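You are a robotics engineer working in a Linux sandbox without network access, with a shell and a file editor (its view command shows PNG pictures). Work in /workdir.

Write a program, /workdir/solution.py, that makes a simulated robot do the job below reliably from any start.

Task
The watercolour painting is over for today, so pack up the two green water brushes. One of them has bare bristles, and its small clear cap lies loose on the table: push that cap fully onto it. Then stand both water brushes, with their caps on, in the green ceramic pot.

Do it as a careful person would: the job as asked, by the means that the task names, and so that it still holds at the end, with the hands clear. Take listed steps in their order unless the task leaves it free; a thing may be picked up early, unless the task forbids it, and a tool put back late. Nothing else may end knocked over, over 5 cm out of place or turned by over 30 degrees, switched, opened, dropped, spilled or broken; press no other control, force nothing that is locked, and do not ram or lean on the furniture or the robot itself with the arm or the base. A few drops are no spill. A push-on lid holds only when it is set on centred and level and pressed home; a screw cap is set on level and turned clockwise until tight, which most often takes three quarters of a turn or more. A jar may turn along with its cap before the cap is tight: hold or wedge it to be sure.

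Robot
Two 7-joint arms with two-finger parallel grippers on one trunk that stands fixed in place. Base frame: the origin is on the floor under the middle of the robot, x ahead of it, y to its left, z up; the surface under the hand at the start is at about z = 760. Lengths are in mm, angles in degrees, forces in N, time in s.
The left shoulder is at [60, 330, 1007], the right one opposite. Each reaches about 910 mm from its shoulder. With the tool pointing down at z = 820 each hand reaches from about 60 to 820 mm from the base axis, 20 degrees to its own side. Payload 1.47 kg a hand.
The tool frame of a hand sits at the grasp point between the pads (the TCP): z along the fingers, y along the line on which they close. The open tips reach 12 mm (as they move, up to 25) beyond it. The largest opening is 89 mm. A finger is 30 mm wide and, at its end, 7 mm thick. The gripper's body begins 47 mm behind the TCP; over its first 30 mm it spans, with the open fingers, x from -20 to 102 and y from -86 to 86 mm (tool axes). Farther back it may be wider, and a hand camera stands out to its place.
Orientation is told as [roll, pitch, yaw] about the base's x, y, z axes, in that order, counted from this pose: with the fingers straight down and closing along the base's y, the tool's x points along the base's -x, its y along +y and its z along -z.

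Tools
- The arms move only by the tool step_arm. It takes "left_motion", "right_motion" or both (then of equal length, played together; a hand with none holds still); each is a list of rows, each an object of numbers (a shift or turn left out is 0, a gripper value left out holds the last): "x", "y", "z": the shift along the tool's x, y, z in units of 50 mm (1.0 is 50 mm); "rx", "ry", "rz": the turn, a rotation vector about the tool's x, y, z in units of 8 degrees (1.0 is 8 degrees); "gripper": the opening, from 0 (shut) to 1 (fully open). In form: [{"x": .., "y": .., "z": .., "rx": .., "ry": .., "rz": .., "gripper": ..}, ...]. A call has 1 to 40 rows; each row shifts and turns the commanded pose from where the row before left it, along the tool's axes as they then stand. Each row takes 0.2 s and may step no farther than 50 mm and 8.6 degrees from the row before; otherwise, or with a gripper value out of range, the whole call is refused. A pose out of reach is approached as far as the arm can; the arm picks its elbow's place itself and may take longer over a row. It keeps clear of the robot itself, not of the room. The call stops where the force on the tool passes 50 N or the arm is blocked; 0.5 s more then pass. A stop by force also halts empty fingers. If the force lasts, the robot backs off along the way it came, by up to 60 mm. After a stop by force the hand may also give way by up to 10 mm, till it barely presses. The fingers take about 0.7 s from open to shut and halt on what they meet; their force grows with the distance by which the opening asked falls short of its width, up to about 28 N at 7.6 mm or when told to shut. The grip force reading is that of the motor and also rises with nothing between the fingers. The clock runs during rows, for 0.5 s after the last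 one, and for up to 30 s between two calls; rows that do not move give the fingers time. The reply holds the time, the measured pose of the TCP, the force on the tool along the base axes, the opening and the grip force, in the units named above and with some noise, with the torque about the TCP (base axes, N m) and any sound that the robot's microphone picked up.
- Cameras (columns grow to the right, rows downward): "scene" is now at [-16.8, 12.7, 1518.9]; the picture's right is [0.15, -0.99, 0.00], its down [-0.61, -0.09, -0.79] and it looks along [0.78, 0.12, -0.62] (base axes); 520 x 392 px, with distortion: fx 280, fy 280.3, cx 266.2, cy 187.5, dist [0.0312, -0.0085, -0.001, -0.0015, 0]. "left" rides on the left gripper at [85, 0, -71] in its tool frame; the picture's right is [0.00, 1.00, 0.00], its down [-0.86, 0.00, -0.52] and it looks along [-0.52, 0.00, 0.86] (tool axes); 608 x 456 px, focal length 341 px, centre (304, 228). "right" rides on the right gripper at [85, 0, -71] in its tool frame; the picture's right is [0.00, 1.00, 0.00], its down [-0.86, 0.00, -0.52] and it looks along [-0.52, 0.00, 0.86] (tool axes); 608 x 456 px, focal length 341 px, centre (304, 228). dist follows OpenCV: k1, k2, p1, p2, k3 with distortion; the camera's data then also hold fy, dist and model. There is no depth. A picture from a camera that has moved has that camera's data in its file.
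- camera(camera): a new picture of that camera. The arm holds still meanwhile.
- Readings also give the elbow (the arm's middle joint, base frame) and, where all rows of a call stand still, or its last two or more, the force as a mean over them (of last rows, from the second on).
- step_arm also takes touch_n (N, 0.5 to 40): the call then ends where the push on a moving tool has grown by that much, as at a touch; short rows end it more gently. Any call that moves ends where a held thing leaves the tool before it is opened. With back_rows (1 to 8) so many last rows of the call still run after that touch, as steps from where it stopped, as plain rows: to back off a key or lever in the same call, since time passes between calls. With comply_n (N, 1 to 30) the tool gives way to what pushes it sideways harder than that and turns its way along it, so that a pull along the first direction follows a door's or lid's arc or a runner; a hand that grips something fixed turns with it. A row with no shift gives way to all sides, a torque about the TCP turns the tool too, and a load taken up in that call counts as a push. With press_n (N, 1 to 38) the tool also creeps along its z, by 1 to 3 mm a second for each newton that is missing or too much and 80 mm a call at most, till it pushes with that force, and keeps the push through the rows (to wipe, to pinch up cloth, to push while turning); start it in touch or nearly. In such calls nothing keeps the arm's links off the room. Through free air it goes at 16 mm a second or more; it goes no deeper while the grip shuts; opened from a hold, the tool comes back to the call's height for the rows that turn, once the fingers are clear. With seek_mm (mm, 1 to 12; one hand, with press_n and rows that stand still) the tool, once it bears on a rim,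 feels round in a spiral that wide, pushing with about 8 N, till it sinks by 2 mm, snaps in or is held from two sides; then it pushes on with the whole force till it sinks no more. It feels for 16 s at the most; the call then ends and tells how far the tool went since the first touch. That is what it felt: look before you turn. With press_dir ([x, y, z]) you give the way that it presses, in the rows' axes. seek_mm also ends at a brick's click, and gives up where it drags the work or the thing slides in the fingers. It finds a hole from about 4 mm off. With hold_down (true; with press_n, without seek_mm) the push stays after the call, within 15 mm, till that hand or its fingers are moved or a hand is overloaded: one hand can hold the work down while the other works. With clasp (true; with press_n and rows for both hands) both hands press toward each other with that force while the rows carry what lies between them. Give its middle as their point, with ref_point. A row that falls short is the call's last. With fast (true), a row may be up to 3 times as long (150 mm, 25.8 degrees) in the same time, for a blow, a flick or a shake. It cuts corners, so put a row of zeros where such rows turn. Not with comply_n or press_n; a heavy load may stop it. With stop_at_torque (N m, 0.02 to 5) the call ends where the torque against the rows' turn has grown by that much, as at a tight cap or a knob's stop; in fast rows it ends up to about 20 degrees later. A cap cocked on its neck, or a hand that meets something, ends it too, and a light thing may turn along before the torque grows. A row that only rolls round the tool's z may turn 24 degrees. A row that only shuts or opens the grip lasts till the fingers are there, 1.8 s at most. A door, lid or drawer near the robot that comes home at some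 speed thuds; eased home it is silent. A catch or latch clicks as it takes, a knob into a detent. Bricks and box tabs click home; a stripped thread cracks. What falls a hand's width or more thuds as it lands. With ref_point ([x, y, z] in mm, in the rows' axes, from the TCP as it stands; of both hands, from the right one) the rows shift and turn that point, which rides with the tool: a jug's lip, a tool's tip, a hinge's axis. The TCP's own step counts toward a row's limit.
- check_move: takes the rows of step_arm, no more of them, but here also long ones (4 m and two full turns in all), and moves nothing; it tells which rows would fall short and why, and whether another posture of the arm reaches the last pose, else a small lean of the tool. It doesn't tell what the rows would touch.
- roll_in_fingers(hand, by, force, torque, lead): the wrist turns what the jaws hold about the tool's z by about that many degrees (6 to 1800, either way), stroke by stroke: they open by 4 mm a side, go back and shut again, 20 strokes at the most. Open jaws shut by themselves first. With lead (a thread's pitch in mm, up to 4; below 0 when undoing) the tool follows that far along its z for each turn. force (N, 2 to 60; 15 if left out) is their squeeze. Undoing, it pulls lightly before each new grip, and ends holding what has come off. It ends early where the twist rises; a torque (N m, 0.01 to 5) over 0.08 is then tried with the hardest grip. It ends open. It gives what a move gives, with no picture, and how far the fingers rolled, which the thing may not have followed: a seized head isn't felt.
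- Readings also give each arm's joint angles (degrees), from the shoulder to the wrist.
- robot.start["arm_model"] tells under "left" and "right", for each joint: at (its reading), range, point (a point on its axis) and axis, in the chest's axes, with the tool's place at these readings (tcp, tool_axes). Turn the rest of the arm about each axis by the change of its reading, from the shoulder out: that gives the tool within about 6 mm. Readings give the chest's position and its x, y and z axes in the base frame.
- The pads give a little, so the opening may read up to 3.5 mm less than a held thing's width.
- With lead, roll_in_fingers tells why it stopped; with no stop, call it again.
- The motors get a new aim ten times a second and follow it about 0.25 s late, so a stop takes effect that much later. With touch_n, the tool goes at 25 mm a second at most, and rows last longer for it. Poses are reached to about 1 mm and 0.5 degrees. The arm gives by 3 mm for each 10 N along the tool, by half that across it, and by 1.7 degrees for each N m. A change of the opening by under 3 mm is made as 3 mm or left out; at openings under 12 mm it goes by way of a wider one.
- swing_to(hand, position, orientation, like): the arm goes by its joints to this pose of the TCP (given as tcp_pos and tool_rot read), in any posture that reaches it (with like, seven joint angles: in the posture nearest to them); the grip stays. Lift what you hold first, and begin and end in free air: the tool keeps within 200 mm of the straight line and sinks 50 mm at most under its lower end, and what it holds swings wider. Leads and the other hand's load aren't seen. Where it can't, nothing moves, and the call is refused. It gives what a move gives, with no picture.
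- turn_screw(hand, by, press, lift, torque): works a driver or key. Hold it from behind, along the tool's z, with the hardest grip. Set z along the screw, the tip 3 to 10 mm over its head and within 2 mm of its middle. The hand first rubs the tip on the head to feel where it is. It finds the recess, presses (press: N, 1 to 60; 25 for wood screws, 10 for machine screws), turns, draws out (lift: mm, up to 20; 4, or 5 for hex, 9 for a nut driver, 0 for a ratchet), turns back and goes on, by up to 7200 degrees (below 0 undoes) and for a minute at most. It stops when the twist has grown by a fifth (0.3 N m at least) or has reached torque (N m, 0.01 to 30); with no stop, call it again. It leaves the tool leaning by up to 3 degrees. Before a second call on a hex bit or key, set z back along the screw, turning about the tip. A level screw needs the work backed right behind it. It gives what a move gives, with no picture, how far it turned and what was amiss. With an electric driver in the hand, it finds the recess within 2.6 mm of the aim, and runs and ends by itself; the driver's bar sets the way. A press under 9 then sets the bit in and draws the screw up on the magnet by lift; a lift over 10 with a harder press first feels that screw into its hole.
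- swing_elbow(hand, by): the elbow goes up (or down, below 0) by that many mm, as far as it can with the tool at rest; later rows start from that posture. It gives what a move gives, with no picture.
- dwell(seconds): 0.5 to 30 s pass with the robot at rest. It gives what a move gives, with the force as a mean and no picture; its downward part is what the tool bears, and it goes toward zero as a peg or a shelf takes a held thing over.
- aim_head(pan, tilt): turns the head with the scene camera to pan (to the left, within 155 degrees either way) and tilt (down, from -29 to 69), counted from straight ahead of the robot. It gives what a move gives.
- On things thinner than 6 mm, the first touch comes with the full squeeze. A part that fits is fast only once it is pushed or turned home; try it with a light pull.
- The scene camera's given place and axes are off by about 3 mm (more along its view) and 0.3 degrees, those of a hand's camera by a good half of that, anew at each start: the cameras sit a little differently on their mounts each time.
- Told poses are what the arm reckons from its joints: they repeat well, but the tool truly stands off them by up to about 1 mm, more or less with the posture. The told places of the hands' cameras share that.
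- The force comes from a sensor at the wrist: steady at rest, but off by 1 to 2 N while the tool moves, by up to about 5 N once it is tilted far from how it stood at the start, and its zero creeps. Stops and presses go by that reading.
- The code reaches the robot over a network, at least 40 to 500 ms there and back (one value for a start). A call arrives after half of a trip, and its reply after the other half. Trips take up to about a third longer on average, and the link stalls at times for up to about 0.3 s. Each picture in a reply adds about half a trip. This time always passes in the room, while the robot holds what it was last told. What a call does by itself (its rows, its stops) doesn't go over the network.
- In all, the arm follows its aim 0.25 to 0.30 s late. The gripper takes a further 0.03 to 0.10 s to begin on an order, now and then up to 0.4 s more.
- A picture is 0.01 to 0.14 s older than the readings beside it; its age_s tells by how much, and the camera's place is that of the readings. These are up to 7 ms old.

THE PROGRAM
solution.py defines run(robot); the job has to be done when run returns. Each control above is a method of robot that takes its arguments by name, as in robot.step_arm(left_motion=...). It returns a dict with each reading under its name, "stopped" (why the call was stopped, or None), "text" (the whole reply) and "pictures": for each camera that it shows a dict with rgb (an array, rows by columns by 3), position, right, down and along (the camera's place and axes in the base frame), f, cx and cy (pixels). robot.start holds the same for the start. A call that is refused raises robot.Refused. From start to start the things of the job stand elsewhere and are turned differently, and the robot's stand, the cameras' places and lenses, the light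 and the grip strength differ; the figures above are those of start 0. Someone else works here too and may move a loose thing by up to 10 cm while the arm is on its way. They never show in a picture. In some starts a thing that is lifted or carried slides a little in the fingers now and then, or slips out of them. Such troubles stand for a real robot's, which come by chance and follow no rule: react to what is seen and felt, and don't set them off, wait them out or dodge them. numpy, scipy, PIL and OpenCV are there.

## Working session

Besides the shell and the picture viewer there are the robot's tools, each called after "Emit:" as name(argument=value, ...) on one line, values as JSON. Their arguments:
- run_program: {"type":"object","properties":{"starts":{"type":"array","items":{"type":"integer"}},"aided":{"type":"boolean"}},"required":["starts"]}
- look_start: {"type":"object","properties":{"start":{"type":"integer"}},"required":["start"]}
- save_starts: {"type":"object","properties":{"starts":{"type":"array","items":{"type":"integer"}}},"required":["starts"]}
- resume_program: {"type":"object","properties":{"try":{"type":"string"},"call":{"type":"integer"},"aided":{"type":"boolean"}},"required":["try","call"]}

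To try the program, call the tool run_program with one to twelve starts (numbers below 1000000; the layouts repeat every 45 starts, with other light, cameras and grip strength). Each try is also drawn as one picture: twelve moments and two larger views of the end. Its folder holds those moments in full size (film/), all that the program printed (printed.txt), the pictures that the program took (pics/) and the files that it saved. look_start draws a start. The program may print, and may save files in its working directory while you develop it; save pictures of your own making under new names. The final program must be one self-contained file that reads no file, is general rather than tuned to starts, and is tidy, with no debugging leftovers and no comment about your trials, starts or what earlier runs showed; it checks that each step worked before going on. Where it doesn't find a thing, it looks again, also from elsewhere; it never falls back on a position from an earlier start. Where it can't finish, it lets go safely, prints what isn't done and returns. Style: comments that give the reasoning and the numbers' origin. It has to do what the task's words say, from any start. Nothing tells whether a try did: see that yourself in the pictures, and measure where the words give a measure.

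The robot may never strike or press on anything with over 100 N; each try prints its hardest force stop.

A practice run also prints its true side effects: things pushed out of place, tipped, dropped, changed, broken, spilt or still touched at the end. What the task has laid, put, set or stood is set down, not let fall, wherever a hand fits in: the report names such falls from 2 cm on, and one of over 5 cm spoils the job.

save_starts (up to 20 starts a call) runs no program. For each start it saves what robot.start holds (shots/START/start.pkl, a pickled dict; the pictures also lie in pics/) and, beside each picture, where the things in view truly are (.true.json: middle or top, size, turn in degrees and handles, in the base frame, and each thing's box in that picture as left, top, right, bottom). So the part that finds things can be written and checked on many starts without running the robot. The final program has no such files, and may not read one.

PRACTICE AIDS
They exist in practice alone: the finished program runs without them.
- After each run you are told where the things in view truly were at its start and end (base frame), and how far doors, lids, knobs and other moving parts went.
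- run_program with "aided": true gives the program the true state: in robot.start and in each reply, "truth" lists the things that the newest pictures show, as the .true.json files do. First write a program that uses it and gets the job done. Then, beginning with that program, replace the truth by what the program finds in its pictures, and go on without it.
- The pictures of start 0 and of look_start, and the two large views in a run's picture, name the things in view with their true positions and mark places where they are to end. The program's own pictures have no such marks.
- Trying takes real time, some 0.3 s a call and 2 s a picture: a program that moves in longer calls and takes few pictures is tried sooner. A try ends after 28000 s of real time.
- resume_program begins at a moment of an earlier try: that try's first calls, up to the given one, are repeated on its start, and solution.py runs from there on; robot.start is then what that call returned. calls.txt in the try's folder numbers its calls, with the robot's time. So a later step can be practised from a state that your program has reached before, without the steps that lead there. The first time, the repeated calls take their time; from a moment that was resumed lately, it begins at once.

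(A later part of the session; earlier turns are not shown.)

Emit:
run_program(starts=[203,204,205,206,207,208])

```text
start 203: the program ran to its end; ended at 402 s after 238 calls; force stops 0; side effects: none; picture: runs/021_start203/film.png
truly, at the start (base frame, mm): painting water brush middle [652.0, -232.0, 768.0], turned -179.0 degrees; brush pot top [409.0, 98.0, 767.0], turned 144.0 degrees; spare water brush middle [705.0, 147.0, 768.0], turned -79.0 degrees; brush pot middle [409.0, 98.0, 810.0], turned 144.0 degrees; black gesso jar lid middle [669.0, 220.0, 814.0], turned 5.0 degrees; black gesso jar middle [669.0, 220.0, 789.0], turned 5.0 degrees; spare water brush cap middle [646.0, 135.0, 771.0], turned -79.0 degrees; heat tool switch middle [719.0, 325.0, 804.0], slid to 0.0 (shut 0.0, open 8.0); stamped watercolour card middle [667.0, -59.0, 760.0], its own corners [[584.0, 37.0, 760.0], [593.0, -181.0, 760.0], [722.0, -175.0, 760.0], [794.0, 46.0, 760.0]], 100% lying open; upper clip handle middle [712.0, 185.0, 770.0], turned to -0.0 degrees (shut 0.0, open 24.0); wide letter clip middle [715.0, 181.0, 764.0], turned -142.0 degrees
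truly, at the end (base frame, mm): painting water brush middle [412.0, 73.0, 840.0], turned -109.0 degrees; spare water brush middle [401.0, 89.0, 831.0], turned -58.0 degrees; white art board middle [660.0, -550.0, 761.0], turned -3.0 degrees; flat gesso brush middle [659.0, 484.0, 765.0], turned -2.0 degrees; heat tool cord middle [695.0, 490.0, 767.0]; black ink pad lid middle [660.0, -770.0, 774.0], turned -94.0 degrees; black ink pad middle [660.0, -770.0, 767.0], turned -94.0 degrees; quarter sheet of kitchen paper middle [725.0, -395.0, 760.0], its own corners [[663.0, -348.0, 760.0], [678.0, -457.0, 760.0], [787.0, -442.0, 760.0], [772.0, -333.0, 760.0]], 100% lying open; heat tool middle [722.0, 361.0, 782.0], turned 86.0 degrees; black gesso jar lid middle [669.0, 220.0, 814.0], turned 5.0 degrees; sprig rubber stamp middle [830.0, -520.0, 771.0], turned -86.0 degrees
truly, parts that move: heat tool switch slides from 0 (shut) to 8 (open) mm: 0 at the start, 0 to 0 on the way, 0 at the end; upper clip handle turns from 0 (shut) to 24 (open) degrees: -0 at the start, -0 to -0 on the way, -0 at the end; journal cover turns from 0 (shut) to 189 (open) degrees: -0 at the start, -0 to -0 on the way, -0 at the end

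start 204: the program ran to its end; ended at 644 s after 473 calls; force stops 0; side effects: none; picture: runs/021_start204/film.png
truly, at the start (base frame, mm): painting water brush middle [602.0, -182.0, 768.0], turned -179.0 degrees; brush pot top [369.0, 240.0, 767.0], turned 169.0 degrees; spare water brush middle [655.0, 197.0, 768.0], turned -79.0 degrees; brush pot middle [369.0, 240.0, 810.0], turned 169.0 degrees; black gesso jar lid middle [619.0, 270.0, 814.0], turned 5.0 degrees; black gesso jar middle [619.0, 270.0, 789.0], turned 5.0 degrees; spare water brush cap middle [596.0, 185.0, 771.0], turned -79.0 degrees; heat tool switch middle [669.0, 375.0, 804.0], slid to 0.0 (shut 0.0, open 8.0); upper clip handle middle [662.0, 235.0, 770.0], turned to -0.0 degrees (shut 0.0, open 24.0); wide letter clip middle [665.0, 231.0, 764.0], turned -142.0 degrees; heat tool middle [672.0, 411.0, 782.0], turned 86.0 degrees; painting water brush cap middle [700.0, 180.0, 765.0], turned -112.0 degrees; matte medium cap middle [794.0, 218.0, 863.0], turned -38.0 degrees; matte medium bottle middle [794.0, 218.0, 814.0], turned -38.0 degrees; flat gesso brush middle [609.0, 534.0, 765.0], turned -2.0 degrees; heat tool cord middle [645.0, 540.0, 767.0]
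truly, at the end (base frame, mm): painting water brush middle [362.0, 216.0, 839.0], turned -82.0 degrees; brush pot top [369.0, 240.0, 767.0], turned 169.0 degrees; spare water brush middle [357.0, 237.0, 831.0], turned -64.0 degrees; flat gesso brush middle [609.0, 534.0, 765.0], turned -2.0 degrees; white art board middle [610.0, -500.0, 761.0], turned -3.0 degrees; heat tool cord middle [645.0, 540.0, 767.0]; black ink pad lid middle [610.0, -720.0, 774.0], turned -94.0 degrees; black ink pad middle [610.0, -720.0, 767.0], turned -94.0 degrees; heat tool middle [672.0, 411.0, 782.0], turned 86.0 degrees; black gesso jar lid middle [619.0, 270.0, 814.0], turned 5.0 degrees; brush pot middle [369.0, 240.0, 810.0], turned 169.0 degrees; painting water brush cap middle [356.0, 201.0, 897.0], turned 107.0 degrees; spare water brush cap middle [337.0, 210.0, 881.0], turned -64.0 degrees; quarter sheet of kitchen paper middle [675.0, -345.0, 760.0], its own corners [[613.0, -298.0, 760.0], [628.0, -407.0, 760.0], [737.0, -392.0, 760.0], [722.0, -283.0, 760.0]], 100% lying open; black gesso jar middle [619.0, 270.0, 789.0], turned 5.0 degrees; peony rubber stamp middle [790.0, -575.0, 771.0], turned -95.0 degrees
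truly, parts that move: heat tool switch slides from 0 (shut) to 8 (open) mm: 0 at the start, 0 to 0 on the way, 0 at the end; upper clip handle turns from 0 (shut) to 24 (open) degrees: -0 at the start, -0 to -0 on the way, -0 at the end; journal cover turns from 0 (shut) to 189 (open) degrees: -0 at the start, -0 to -0 on the way, -0 at the end
Trying again: the left arm was stopped: stopped in row 32 (left hand): the held thing left the tool; the commanded pose is now the measured one.
Trying again: the right arm was stopped: stopped in row 8 (right hand): the held thing left the tool; the commanded pose is now the measured one.
Trying again: the right arm was stopped: stopped in row 5 (right hand): the held thing left the tool; the commanded pose is now the measured one.
Trying again: the right arm was stopped: stopped in row 8 (right hand): the held thing left the tool; the commanded pose is now the measured one.
Trying again: the fingers missed the cap.

start 205: the program ran to its end; ended at 340 s after 235 calls; force stops 0; side effects: none; picture: runs/021_start205/film.png
truly, at the start (base frame, mm): painting water brush middle [652.0, -232.0, 768.0], turned -179.0 degrees; spare water brush middle [705.0, 147.0, 768.0], turned -79.0 degrees; brush pot middle [397.0, 435.0, 810.0], turned 51.0 degrees; stamped watercolour card middle [667.0, -59.0, 760.0], its own corners [[584.0, 37.0, 760.0], [593.0, -181.0, 760.0], [722.0, -175.0, 760.0], [794.0, 46.0, 760.0]], 100% lying open; black gesso jar lid middle [669.0, 220.0, 814.0], turned 5.0 degrees; spare water brush cap middle [646.0, 135.0, 771.0], turned -79.0 degrees; black gesso jar middle [669.0, 220.0, 789.0], turned 5.0 degrees; heat tool switch middle [719.0, 325.0, 804.0], slid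 to 0.0 (shut 0.0, open 8.0); upper clip handle middle [712.0, 185.0, 770.0], turned to -0.0 degrees (shut 0.0, open 24.0); painting water brush cap middle [750.0, 130.0, 765.0], turned -112.0 degrees; heat tool middle [722.0, 361.0, 782.0], turned 86.0 degrees
truly, at the end (base frame, mm): painting water brush middle [390.0, 411.0, 839.0], turned -105.0 degrees; spare water brush middle [405.0, 428.0, 831.0], turned 68.0 degrees; spare water brush cap middle [417.0, 397.0, 881.0], turned 68.0 degrees; painting water brush cap middle [388.0, 394.0, 897.0], turned -13.0 degrees; brush pot middle [397.0, 435.0, 810.0], turned 51.0 degrees; white art board middle [660.0, -550.0, 761.0], turned -3.0 degrees; flat gesso brush middle [659.0, 484.0, 765.0], turned -2.0 degrees; heat tool cord middle [695.0, 490.0, 767.0]; black ink pad lid middle [660.0, -770.0, 774.0], turned -94.0 degrees; black ink pad middle [660.0, -770.0, 767.0], turned -94.0 degrees; quarter sheet of kitchen paper middle [725.0, -395.0, 760.0], its own corners [[663.0, -348.0, 760.0], [678.0, -457.0, 760.0], [787.0, -442.0, 760.0], [772.0, -333.0, 760.0]], 100% lying open; heat tool middle [722.0, 361.0, 782.0], turned 86.0 degrees; black gesso jar lid middle [669.0, 220.0, 814.0], turned 5.0 degrees; sprig rubber stamp middle [830.0, -520.0, 771.0], turned -86.0 degrees
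truly, parts that move: heat tool switch slides from 0 (shut) to 8 (open) mm: 0 at the start, 0 to 0 on the way, 0 at the end; upper clip handle turns from 0 (shut) to 24 (open) degrees: -0 at the start, -0 to -0 on the way, -0 at the end; journal cover turns from 0 (shut) to 189 (open) degrees: -0 at the start, -0 to -0 on the way, -0 at the end

start 206: the program ran to its end; ended at 409 s after 306 calls; force stops 0; side effects: none; picture: runs/021_start206/film.png
truly, at the start (base frame, mm): painting water brush middle [702.0, -182.0, 768.0], turned -179.0 degrees; spare water brush middle [755.0, 197.0, 768.0], turned -79.0 degrees; brush pot middle [501.0, 140.0, 810.0], turned 51.0 degrees; black gesso jar lid middle [719.0, 270.0, 814.0], turned 5.0 degrees; spare water brush cap middle [696.0, 185.0, 771.0], turned -79.0 degrees; black gesso jar middle [719.0, 270.0, 789.0], turned 5.0 degrees; upper clip handle middle [762.0, 235.0, 770.0], turned to -0.0 degrees (shut 0.0, open 24.0); heat tool switch middle [769.0, 375.0, 804.0], slid to 0.0 (shut 0.0, open 8.0); wide letter clip middle [765.0, 231.0, 764.0], turned -142.0 degrees; heat tool middle [772.0, 411.0, 782.0], turned 86.0 degrees; painting water brush cap middle [800.0, 180.0, 765.0], turned -112.0 degrees
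truly, at the end (base frame, mm): painting water brush middle [487.0, 139.0, 832.0], turned -66.0 degrees; brush pot top [501.0, 140.0, 767.0], turned 51.0 degrees; spare water brush middle [496.0, 115.0, 839.0], turned -15.0 degrees; flat gesso brush middle [709.0, 534.0, 765.0], turned -2.0 degrees; white art board middle [710.0, -500.0, 761.0], turned -3.0 degrees; heat tool cord middle [745.0, 540.0, 767.0]; black ink pad lid middle [710.0, -720.0, 774.0], turned -94.0 degrees; black ink pad middle [710.0, -720.0, 767.0], turned -94.0 degrees; heat tool middle [772.0, 411.0, 782.0], turned 86.0 degrees; black gesso jar lid middle [719.0, 270.0, 814.0], turned 5.0 degrees; black gesso jar middle [719.0, 270.0, 789.0], turned 5.0 degrees
truly, parts that move: upper clip handle turns from 0 (shut) to 24 (open) degrees: -0 at the start, -0 to -0 on the way, -0 at the end; heat tool switch slides from 0 (shut) to 8 (open) mm: 0 at the start, 0 to 0 on the way, 0 at the end; journal cover turns from 0 (shut) to 189 (open) degrees: -0 at the start, -0 to -0 on the way, -0 at the end
Trying again: the left arm was stopped: stopped in row 9 (left hand): the held thing left the tool; the commanded pose is now the measured one.

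start 207: the program ran to its end; ended at 305 s after 222 calls; force stops 0; side effects: none; picture: runs/021_start207/film.png
truly, at the start (base frame, mm): painting water brush middle [702.0, -182.0, 768.0], turned -179.0 degrees; spare water brush middle [755.0, 197.0, 768.0], turned -79.0 degrees; brush pot middle [565.0, 437.0, 810.0], turned -93.0 degrees; white art board middle [710.0, -500.0, 761.0], turned -3.0 degrees; black ink pad lid middle [710.0, -720.0, 774.0], turned -94.0 degrees; black ink pad middle [710.0, -720.0, 767.0], turned -94.0 degrees; black gesso jar lid middle [719.0, 270.0, 814.0], turned 5.0 degrees; black gesso jar middle [719.0, 270.0, 789.0], turned 5.0 degrees; spare water brush cap middle [696.0, 185.0, 771.0], turned -79.0 degrees; heat tool switch middle [769.0, 375.0, 804.0], slid to 0.0 (shut 0.0, open 8.0); quarter sheet of kitchen paper middle [775.0, -345.0, 760.0], its own corners [[713.0, -298.0, 760.0], [728.0, -407.0, 760.0], [837.0, -392.0, 760.0], [822.0, -283.0, 760.0]], 100% lying open
truly, at the end (base frame, mm): painting water brush middle [557.0, 427.0, 831.0], turned -17.0 degrees; spare water brush middle [576.0, 427.0, 832.0], turned 21.0 degrees; painting water brush cap middle [558.0, 394.0, 881.0], turned 46.0 degrees; spare water brush cap middle [577.0, 395.0, 882.0], turned 21.0 degrees; brush pot middle [565.0, 437.0, 810.0], turned -93.0 degrees; flat gesso brush middle [709.0, 534.0, 765.0], turned -2.0 degrees; white art board middle [710.0, -500.0, 761.0], turned -3.0 degrees; heat tool cord middle [745.0, 540.0, 767.0]; black ink pad lid middle [710.0, -720.0, 774.0], turned -94.0 degrees; black ink pad middle [710.0, -720.0, 767.0], turned -94.0 degrees; heat tool middle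 [772.0, 411.0, 782.0], turned 86.0 degrees; black gesso jar lid middle [719.0, 270.0, 814.0], turned 5.0 degrees; black gesso jar middle [719.0, 270.0, 789.0], turned 5.0 degrees
truly, parts that move: heat tool switch slides from 0 (shut) to 8 (open) mm: 0 at the start, 0 to 0 on the way, 0 at the end; upper clip handle turns from 0 (shut) to 24 (open) degrees: -0 at the start, -0 to -0 on the way, -0 at the end; journal cover turns from 0 (shut) to 189 (open) degrees: -0 at the start, -0 to -0 on the way, -0 at the end; plant spray bottle trigger turns from 0 (shut) to 20 (open) degrees: -0 at the start, -0 to -0 on the way, -0 at the end

start 208: the program ran to its end; ended at 405 s after 255 calls; force stops 0; side effects: none; picture: runs/021_start208/film.png
truly, at the start (base frame, mm): painting water brush middle [702.0, -132.0, 768.0], turned -179.0 degrees; spare water brush middle [755.0, 247.0, 768.0], turned -79.0 degrees; black ink pad lid middle [710.0, -670.0, 774.0], turned -94.0 degrees; black ink pad middle [710.0, -670.0, 767.0], turned -94.0 degrees; white art board middle [710.0, -450.0, 761.0], turned -3.0 degrees; brush pot middle [621.0, 93.0, 810.0], turned 20.0 degrees; black gesso jar lid middle [719.0, 320.0, 814.0], turned 5.0 degrees; spare water brush cap middle [696.0, 235.0, 771.0], turned -79.0 degrees
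truly, at the end (base frame, mm): painting water brush middle [613.0, 69.0, 840.0], turned -102.0 degrees; spare water brush middle [629.0, 83.0, 831.0], turned 22.0 degrees; flat gesso brush middle [709.0, 584.0, 765.0], turned -2.0 degrees; black ink pad lid middle [710.0, -670.0, 774.0], turned -94.0 degrees; black ink pad middle [710.0, -670.0, 767.0], turned -94.0 degrees; white art board middle [710.0, -450.0, 761.0], turned -3.0 degrees; heat tool cord middle [745.0, 590.0, 767.0]; heat tool middle [772.0, 461.0, 782.0], turned 86.0 degrees; black gesso jar lid middle [719.0, 320.0, 814.0], turned 5.0 degrees; black gesso jar middle [719.0, 320.0, 789.0], turned 5.0 degrees
truly, parts that move: upper clip handle turns from 0 (shut) to 24 (open) degrees: -0 at the start, -0 to -0 on the way, -0 at the end; journal cover turns from 0 (shut) to 189 (open) degrees: -0 at the start, -0 to -0 on the way, -0 at the end; heat tool switch slides from 0 (shut) to 8 (open) mm: 0 at the start, 0 to 0 on the way, 0 at the end
Trying again: swing_to was refused: it found no way there; nothing moved.
```

```bash
cd /workdir; python3 dev/sum.py '021*'; grep -l LADEN runs/021*/trace.txt
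```

```text
021_start203 caps(1.13,0.69) caps(0.58,0.64,0.56,0.57) g0.0 g5.3! scap.69 scap.67 e0.4 h.73 e3.9 LAY caps(1.27,0.42,0.5) g0.0 g0.0 sbare.87 sbare.86 e-0.2 h.89 scap.65 scap.54 e1.5 h.84 meet936. h.65 h.91 gap1.9 h.52 SNAP P23.1 h.64 P-3.3 h.55 h.51 e0.1 POT1 g1.4 scapp.62 scapp.63 e0.1 h.71 
   174:CHECK left hand would fall short: row 2 (row 2: the arm is stretched; short by 105.0 mm and 31.0 degrees; another posture of the a
   h.62 e1.2 POT2
021_start204 caps(1.2) caps() g0.0 g4.7! scap.75 scap.71 e0.5 h.71 e3.7 LAY caps(1.23,0.53,0.46) g0.0 g0.0 sbare.85 sbare.83 e0.4 h.91 scap.53 scap.61 e0.5 h.75 meet937. LEFT THUD 
   87:TROUBLE the left arm was stopped: stopped in row 32 (left hand): the held thing left the tool; the commanded pose is now the measu
   LEFT THUD POT0 caps(0.38,0.39,0.32,0.31) caps(0.67,0.74,0.55,0.43) g3.4! g0.0 sbare.79 sbare.76 e1.4 h.88 e3.5 LAY caps(0.32) g0.0 g0.0 sbare.85 sbare.84 e0.5 h.91 LEFT 
   150:TROUBLE the right arm was stopped: stopped in row 5 (right hand): the held thing left the tool; the commanded pose is now the meas
   POT0 caps(0.31) g4.0! g0.0 sbare.73 sbare.7 e0.4 h.61 LEFT THUD, THUD 
   179:TROUBLE the right arm was stopped: stopped in row 8 (right hand): the held thing left the tool; the commanded pose is now the meas
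   POT0 caps(0.4,0.54,0.67,0.66) g0.0 g0.0 sbare.82 sbare.81 e0.3 h.86 scap.58 scap.55 e1.2 
   216:TROUBLE the fingers missed the cap
   e3.7 LAY caps() caps(0.39,0.37,0.44,0.3) caps(0.54,0.54,0.48,0.47) caps(0.97,0.59) g0.0 g11.4 sbare.81 sbare.82 e0.4 h.88 scap.51 scap.37 e1.4 h.87 meet897. h.97 h.83 gap1.2 h.63 SNAP P14.8 h.7 P-3.3 h.65 h.52 e1.4 POT1 g1.4 scapp.61 scapp.63 e-0.3 h.73 h.6 e0.8 POT2
021_start205 caps(1.2,0.56) caps(0.37,0.43,0.69,0.3) g0.0 g5.2! scap.79 scap.81 e0.7 h.73 e4.1 LAY caps(1.2,0.53,0.51,0.42) g0.0 g0.0 sbare.81 sbare.81 e0.5 h.88 scap.78 scap.75 e0.5 h.99 meet937. h.98 h.88 gap1.2 h.62 SNAP P25.0 h.71 P-3.5 h.6 h.48 e0.6 POT1 g2.4 scapp.64 scapp.66 e0.0 h.73 h.56 e0.7 POT2
021_start206 caps(1.25,0.38,0.56,0.55) caps(0.43,0.42,0.33,0.35) g0.0 g5.8! scap.6 scap.65 e-1.0 h.82 e5.0 LAY caps(1.06,0.44,0.45,0.31) g0.0 g0.0 sbare.79 sbare.79 e0.0 h.82 scap.52 scap.45 e-0.7 h.86 meet937. h.97 h.78 gap-0.3 h.59 SNAP P25.8 h.65 P-3.4 h.59 LEFT THUD, THUD 
   145:TROUBLE the left arm was stopped: stopped in row 9 (left hand): the held thing left the tool; the commanded pose is now the measur
   POT0 g1.2 scapp.61 scapp.6 e-1.2 h.68 h.57 e-0.3 POT1 g4.1! scapp.67 scapp.64 e-0.3 h.47 e16.2 LAY g0.0 scapp.58 scapp.57 e0.4 h.63 
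   227:CHECK left hand would fall short: row 2 (row 2: the arm is stretched; short by 58.0 mm and 39.0 degrees; another posture of the ar
   h.55 e0.6 POT2
021_start207 caps(1.28,0.54) caps(0.4,0.55,0.38,0.42) g0.0 g5.8! scap.66 scap.63 e0.1 h.88 e3.6 LAY caps(1.15,0.6) g0.0 g0.0 sbare.77 sbare.75 e0.7 h.85 scap.65 scap.67 e0.3 h.99 meet898. h.97 h.8 gap1.1 h.54 SNAP P18.3 h.63 P-3.0 h.59 h.53 e1.5 POT1 g1.4 scapp.57 scapp.59 e-0.1 h.65 h.53 e1.2 POT2
021_start208 caps(1.34,0.46,0.44) caps(0.4,0.66,0.3,0.53) g0.0 g5.7! scap.75 scap.73 e0.1 h.93 e3.9 LAY caps(1.29,0.51) g0.0 g0.0 sbare.84 sbare.81 e-0.1 h.9 scap.78 scap.79 e0.2 h.95 meet986. h.98 h.87 gap-0.6 h.68 SNAP P17.4 h.7 P-3.7 h.64 h.53 e1.6 POT1 g1.4 scapp.64 scapp.65 e-0.4 h.72 
   166:CHECK left hand would fall short: row 2 (row 2: the arm is stretched; short by 61.0 mm and 48.0 degrees; another posture of the ar
   
   167:TROUBLE swing_to was refused: it found no way there; nothing moved
   e0.7 LAY g0.0 scapp.67 scapp.65 e0.4 h.71 h.48 e0.6 POT2
```

```bash
cd /workdir && wc -l src/*.py && cat build.sh && cat src/10_core.py src/20_vision.py
```

```text
  179 src/10_core.py
  180 src/20_vision.py
  300 src/30_things.py
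  136 src/40_hands.py
  115 src/45_scene.py
  361 src/50_job.py
  216 src/60_cap.py
  177 src/70_pot.py
 1664 total
#!/bin/sh
cd /workdir; cat src/*.py dev/harness.py "$@" > solution.py; python3 -c "import solution" && echo built
import contextlib
import copy
import itertools
from collections import namedtuple
from dataclasses import dataclass

import cv2
import numpy as np
from scipy.spatial import cKDTree
from scipy.spatial.transform import Rotation

HANDS = ("left", "right")
SIDE = {"left": 1.0, "right": -1.0}
OTHER = {"left": "right", "right": "left"}
X, Y, Z = np.eye(3)
TABLE = 760.0  # height of the table top, from the robot's description


class Trouble(Exception):
    """A step did not work; the job is taken up again from a fresh look."""


class Missing(Exception):
    """Something was not found even by a full search; the job can't be finished."""


# ---------------------------------------------------------------- geometry

TOOL_DOWN = np.diag([-1.0, 1.0, -1.0])  # the pose that the robot calls [0, 0, 0]


def unit(v):
    return v / np.linalg.norm(v, axis=-1, keepdims=True)


def heading(degrees):
    """Level unit vector(s) at this angle from the base's x."""
    a = np.radians(degrees)
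    return np.stack([np.cos(a), np.sin(a), np.zeros_like(a)], -1)


def bearing(v):
    return float(np.degrees(np.arctan2(v[1], v[0])))


def turn(axis, degrees):
    """Rotation matrix about a unit axis."""
    x, y, z = axis
    k = np.array([[0, -z, y], [z, 0, -x], [-y, x, 0]])
    a = np.radians(degrees)
    return np.eye(3) + np.sin(a) * k + (1 - np.cos(a)) * k @ k


def rotation_vector(matrix):
    return Rotation.from_matrix(matrix).as_rotvec(degrees=True)


def axes(x, z):
    """Right-handed axes with this x, and z as near to the given one as can be."""
    x = unit(x)
    z = unit(z - x * (x @ z))
    return np.stack([x, np.cross(z, x), z], 1)


class Pose(namedtuple("Pose", "p R")):
    """Place and axes of a tool in the base frame."""

    def to_base(self, points):
        return self.p + np.asarray(points) @ self.R.T

    def to_tool(self, points):
        return (np.asarray(points) - self.p) @ self.R

    def shifted(self, by):
        return Pose(self.p + by, self.R)


class Rod(namedtuple("Rod", "start way")):
    """Axis of a brush (from its tail to its tip) or a cap (from its mouth inward)."""

    def at(self, s):
        return self.start + np.multiply.outer(s, self.way)

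    def distance(self, points, length):
        """How far the points are from the first so many millimetres of the axis."""
        s = np.clip((points - self.start) @ self.way, 0, length)
        return np.linalg.norm(points - self.at(s), axis=-1)

    def in_tool(self, pose):
        return Rod(pose.to_tool(self.start), self.way @ pose.R)

    def in_base(self, pose):
        return Rod(pose.to_base(self.start), pose.R @ self.way)


def pose_for(held, goal, pointing):
    """Tool pose that puts a held rod on the goal, the fingers pointing that way as near as can be."""
    R = axes(goal.way, pointing) @ axes(held.way, Z).T
    return Pose(goal.start - R @ held.start, R)


# -------------------------------------------------------------- kinematics

class Arm:
    """Kinematics from the robot's arm model, to choose postures before moving."""

    def __init__(self, start, hand):
        model = start["arm_model"][hand]
        chest = Pose(np.array(start["chest position"]), np.array(start["chest axes"]).T)
        self.at = np.array(model["at"])
        self.points = chest.to_base(model["point"])
        self.axes = unit(np.array(model["axis"]) @ chest.R.T)
        self.tool = Pose(chest.to_base(model["tcp"]), chest.R @ np.array(model["tool_axes"]).T)
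        # Plans keep 12 degrees from every stop, and the elbow 28 from straight,
        # so that short straight moves from a planned posture still succeed.
        self.low, self.high = (np.array(model["range"]) + [12, -12]).T
        self.low[3] = 28

    def forward(self, q):
        """Tool pose, joint points and joint axes at these angles."""
        R, t, points, axes_now = np.eye(3), np.zeros(3), [], []
        for point, axis, angle in zip(self.points, self.axes, q - self.at):
            points.append(R @ point + t)
            axes_now.append(R @ axis)
            step = turn(axis, angle)
            t, R = t + R @ (point - step @ point), R @ step
        return Pose(R @ self.tool.p + t, R @ self.tool.R), np.array(points), np.array(axes_now)

    def solve(self, goal, q):
        """Joint angles near q that reach the goal (damped least squares), or None."""
        q = np.clip(q, self.low, self.high)
        for _ in range(30):
            pose, points, axes_now = self.forward(q)
            # 200 mm weigh as much as one radian.
            error = np.r_[(goal.p - pose.p) / 200, np.radians(rotation_vector(goal.R @ pose.R.T))]
            if np.linalg.norm(error) < 2e-3:
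                return q
            jacobian = np.vstack([np.cross(axes_now, pose.p - points).T / 200, axes_now.T])
            for _ in range(2):
                step = jacobian.T @ np.linalg.solve(jacobian @ jacobian.T + 1e-3 * np.eye(6), error)
                jacobian[:, ((q <= self.low) & (step < 0)) | ((q >= self.high) & (step > 0))] = 0
            step *= 0.5 / max(0.5, np.abs(step).max())
            q = np.clip(q + np.degrees(step), self.low, self.high)
        return None

    def drawn_in(self, pose, q):
        """The pose, or the nearest one toward the shoulder that a posture like q reaches."""
        inward = unit((self.points[1] - pose.p) * [1, 1, 0])
        nearer = (pose.shifted(by * inward) for by in range(0, 121, 20))
        return next((p for p in nearer if self.solve(p, q) is not None), pose)

    def skeleton(self, q):
        """Points along the links, from the shoulder to the back of the gripper."""
        pose, points, _ = self.forward(q)
        nodes = np.vstack([points[[1, 3, 5, 6]], pose.to_base([0, 0, -170])])
        return np.linspace(nodes[:-1], nodes[1:], 6).reshape(-1, 3)

    def strain(self, q, other):
        """Low with the elbow up and half bent, the wrist not in line and the last joint off its stops.

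        Links are up to 130 mm thick, so the other arm's skeleton counts from 200 mm on.
        """
        apart = np.inf if other is None else np.linalg.norm(self.skeleton(q)[:, None] - other, axis=-1).min()
        return ((q[2] / 60) ** 2 + (q[4] / 90) ** 2 + (q[6] / 150) ** 6 + 2 * np.exp(-(q[5] / 18) ** 2)
                + np.exp((28 - q[3]) / 12) + np.exp((q[3] - 160) / 8) + 3 * (q[5] < 0) + np.exp((190 - apart) / 12))

    def posture(self, poses, other=None):
        """(strain, angles at the first pose) of the best way through these poses; infinite if none."""
        options = []
        for wrist in ((0, 60, -100), (0, 60, 0), (0, 60, 100), (70, 50, 0), (-70, 50, 0)):
            path = [np.array([0, 30, 0, 95, *wrist], float)]
            for pose in poses:
                q = self.solve(pose, path[-1])
                if q is None or (len(path) > 1 and np.abs(q - path[-1]).max() > 70):
                    break
                path.append(q)
            else:
                options.append((max(self.strain(q, other) for q in path[1:]), path[1]))
        return min(options, key=lambda option: option[0], default=(np.inf, None))


# ----------------------------------------------------------------- pictures

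# The hand camera in its tool frame, from the robot's description.
EYE = np.array([85.0, 0.0, -70.0])
LENS = np.array([[0, 1, 0], [-0.856, 0, -0.517], [-0.517, 0, 0.856]]).T  # right, down, along
FINGER_ROW = 272  # open fingers reach up to about this row of the picture


def blur(image, sigma):
    return cv2.GaussianBlur(image, (0, 0), sigma)


def sample(image, pixels):
    flat = pixels.reshape(-1, pixels.shape[-2], 2).astype(np.float32)
    values = cv2.remap(image, flat, None, cv2.INTER_LINEAR)
    return values.reshape(pixels.shape[:-1] + image.shape[2:])


def best_fit(score, spread, first=1500):
    """Numbers near zero with the highest score, and that score.

    Each round draws its trials round the best of the round before
    (the cross-entropy method); the first round covers the whole spread.
    """
    random = np.random.default_rng(0)
    spread = np.array(spread, float)
    trials = random.uniform(-spread, spread, (first, len(spread)))
    trials[0] = 0
    for _ in range(9):
        values = score(trials)
        elite = trials[np.argsort(-values)[:16]]
        covariance = np.cov(elite.T) + np.diag((spread / 300) ** 2)
        drawn = random.multivariate_normal(np.zeros(len(spread)), covariance, 288)
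        trials = np.vstack([elite, np.tile(elite, (18, 1)) + 0.6 * drawn])
    return elite[0], float(values.max())


class View:
    """A hand camera's picture with its geometry; mount is the camera's error in the tool frame."""

    def __init__(self, picture, mount):
        self.rgb = np.asarray(picture["rgb"])
        # The blur evens out grain and the differing sharpness of the cameras.
        self.soft = blur(self.rgb.astype(np.float32), 0.8)
        self.line_maps = {}
        self.R = np.stack([picture[k] for k in ("right", "down", "along")], 1).astype(float)
        R = self.R @ LENS.T
        self.tool = Pose(np.array(picture["position"]) - R @ EYE, R)
        self.eye = self.tool.to_base(EYE + mount)
        self.f = float(picture["f"])
        # OpenCV counts from the middle of the first pixel, the robot from its corner.
        self.centre = np.array([picture["cx"], picture["cy"]]) - 0.5

    def within(self, pose):
        """The same picture, told in the frame of a tool."""
        view = copy.copy(self)
        view.eye, view.R = pose.to_tool(self.eye), pose.R.T @ self.R
        return view

    def without(self, rod, outline):
        """The same picture with a thing of this outline painted out."""
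        view = copy.copy(self)
        view.soft = self.soft.copy()
        for s in np.arange(0, outline[0, -1], 2.0):
            radius = np.interp(s, *outline) / self.pixel(rod.at(s)) + 1
            cv2.circle(view.soft, self.project(rod.at(s)).round().astype(int).tolist(), round(radius), (30, 30, 30), -1)
        return view

    def project(self, points):
        d = (points - self.eye) @ self.R
        return self.centre + self.f * d[..., :2] / np.maximum(d[..., 2:], 1.0)

    def colours(self, points):
        return sample(self.soft, self.project(points))

    def lines(self, width):
        """Above 0 on thin pale lines of about this half width in pixels, below 0 on dark ones."""
        width = round(width * 4) / 4
        if width not in self.line_maps:
            blue = self.rgb[..., 2].astype(np.float32)
            self.line_maps[width] = blur(blue, width) - blur(blue, 2.5 * width)
        return self.line_maps[width]

    def pixel(self, point):
        """Millimetres that a pixel covers at this point."""
        return float((point - self.eye) @ self.R[:, 2]) / self.f

    def shows(self, points, last_row=FINGER_ROW):
        column, row = np.moveaxis(self.project(points), -1, 0)
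        return (column > 2) & (column < self.rgb.shape[1] - 3) & (row > 2) & (row < last_row)

    def onto_level(self, pixels, z):
        d = (np.asarray(pixels, float) - self.centre) / self.f
        rays = np.concatenate([d, np.ones_like(d[..., :1])], -1) @ self.R.T
        return self.eye + rays * (z - self.eye[2]) / rays[..., 2:]


def mount_error(views):
    """How far a camera sits off its told place, from the outline of its open fingertips.

    The fingers stay black while the table passes behind them, so the brightest
    value of each pixel over several pictures gives a clean outline.
    """
    view = views[0].within(views[0].tool)
    brightest = np.max([v.soft.max(2) for v in views], 0)
    # Four edges of a fully open pad: two ends of each, and the way out of the pad.
    edges = np.array([[(15.2, 47, 11.2), (15.2, 50.5, 11.2), (0, 0, 1)],
                      [(15.2, 51.4, 10), (15.2, 51.4, 4), (0, 1, 0)],
                      [(12, 44.4, 10.7), (-12, 44.4, 10.7), (0, -0.7, 0.7)],
                      [(-13.8, 44.4, 8), (-13.8, 44.4, -9), (0, -1, 0)]])
    edges = np.vstack([edges, edges * [1, -1, 1]])
    points = np.linspace(edges[:, 0], edges[:, 1], 6).reshape(-1, 3)
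    out = 0.6 * np.tile(edges[:, 2], (6, 1))

    def score(errors):
        outer, inner = (sample(brightest, view.project(points + k * out - errors[:, None])) for k in (1, -1))
        return np.tanh((outer - inner) / 100).mean(1)

    return best_fit(score, [5, 5, 5])[0]


def table_grid(a, b):
    """Points a millimetre apart on the table in picture a; its rows run from camera a toward camera b."""
    along = unit((b.eye - a.eye) * [1, 1, 0])
    across = np.cross(along, Z)
    width = a.rgb.shape[1]
    corners = a.onto_level([(0, 0), (width, 0), (0, FINGER_ROW), (width, FINGER_ROW)], TABLE)
    u, w = corners @ along, corners @ across
    # The 64 mm more at the start of each row are for the stereo matcher, which leaves that strip out.
    return (np.arange(u.min() - 64, u.max())[None, :, None] * along
            + np.arange(w.min(), w.max())[:, None, None] * across + TABLE * Z)


def relief(a, b):
    """Points of the table and of what stands on it, from two pictures taken side by side.

    Both are redrawn on the table's plane; there a thing of height h
    is offset between them by base * h / (height of the cameras - h).
    """
    grid, base = table_grid(a, b), np.linalg.norm((b.eye - a.eye)[:2])
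    along = grid[0, 1] - grid[0, 0]
    matcher = cv2.StereoSGBM_create(-16, 80, 5, P1=600, P2=3000, disp12MaxDiff=1, uniquenessRatio=12,
                                    speckleWindowSize=80, speckleRange=1, mode=cv2.STEREO_SGBM_MODE_HH4)
    offset = matcher.compute(*(sample(v.rgb, v.project(grid)) for v in (a, b))).astype(np.float32) / 16
    # Matching fattens near things by half its window; erosion takes that back, and specks too.
    offset = np.where(offset < -16, np.nan, cv2.erode(np.where(offset < -16, 99, offset), np.ones((3, 3))))
    grid, offset = grid[::2, ::2], offset[::2, ::2]
    points = grid + (a.eye - grid) * (offset / (base + offset))[..., None]
    # Near the edge of either picture the true match may lie outside it.
    inside = a.shows(grid - 4 * along) & b.shows(grid + 4 * along) & b.shows(grid - 24 * along)
    points = points[inside & np.isfinite(offset)]
    return points[b.shows(points)]


def mismatch(a, b, grid):
    """Two maps from 0 to 1 over the grid: where the pictures differ in fine detail, and where a solid thing is.

    Grain, paint and drawings are flat and look the same to both cameras. Clear plastic
    bends them and glints differently for each, but leaves their broad colour as it is.
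    """
    def fine(image):
        return image[..., 2] - blur(image[..., 2], 3)

    seen = a.shows(grid) & b.shows(grid)
    first, second = a.colours(grid), b.colours(grid)
    # The told places of the cameras leave up to a millimetre, which the faint grain of the wood takes out.
    calm = seen & (blur(np.abs(fine(first)) + np.abs(fine(second)), 3) < 12)
    right, down = cv2.phaseCorrelate(*(np.tanh(fine(image) / 6) * calm for image in (first, second)))[0]
    if np.hypot(right, down) < 4:
        second = b.colours(grid + right * (grid[0, 1] - grid[0, 0]) + down * (grid[1, 0] - grid[0, 0]))
    differ = np.abs(fine(first) - fine(second))
    noise = np.median(differ[seen]) + 0.01
    # Strong flat edges never cancel fully, so a quarter of their strength is let pass.
    differ -= noise + 0.25 * np.minimum(np.abs(fine(first)), np.abs(fine(second)))
    colour = blur(first - second, 2)
    colour = np.abs(colour - blur(colour, 15)).max(-1)
    darker = np.minimum(blur(first, 1.5).max(-1), blur(second, 1.5).max(-1))
    return np.tanh(np.maximum(differ, 0) / (4 * noise)), np.clip(np.maximum(colour / 30 - 0.5, 2 - darker / 35), 0, 1)
```

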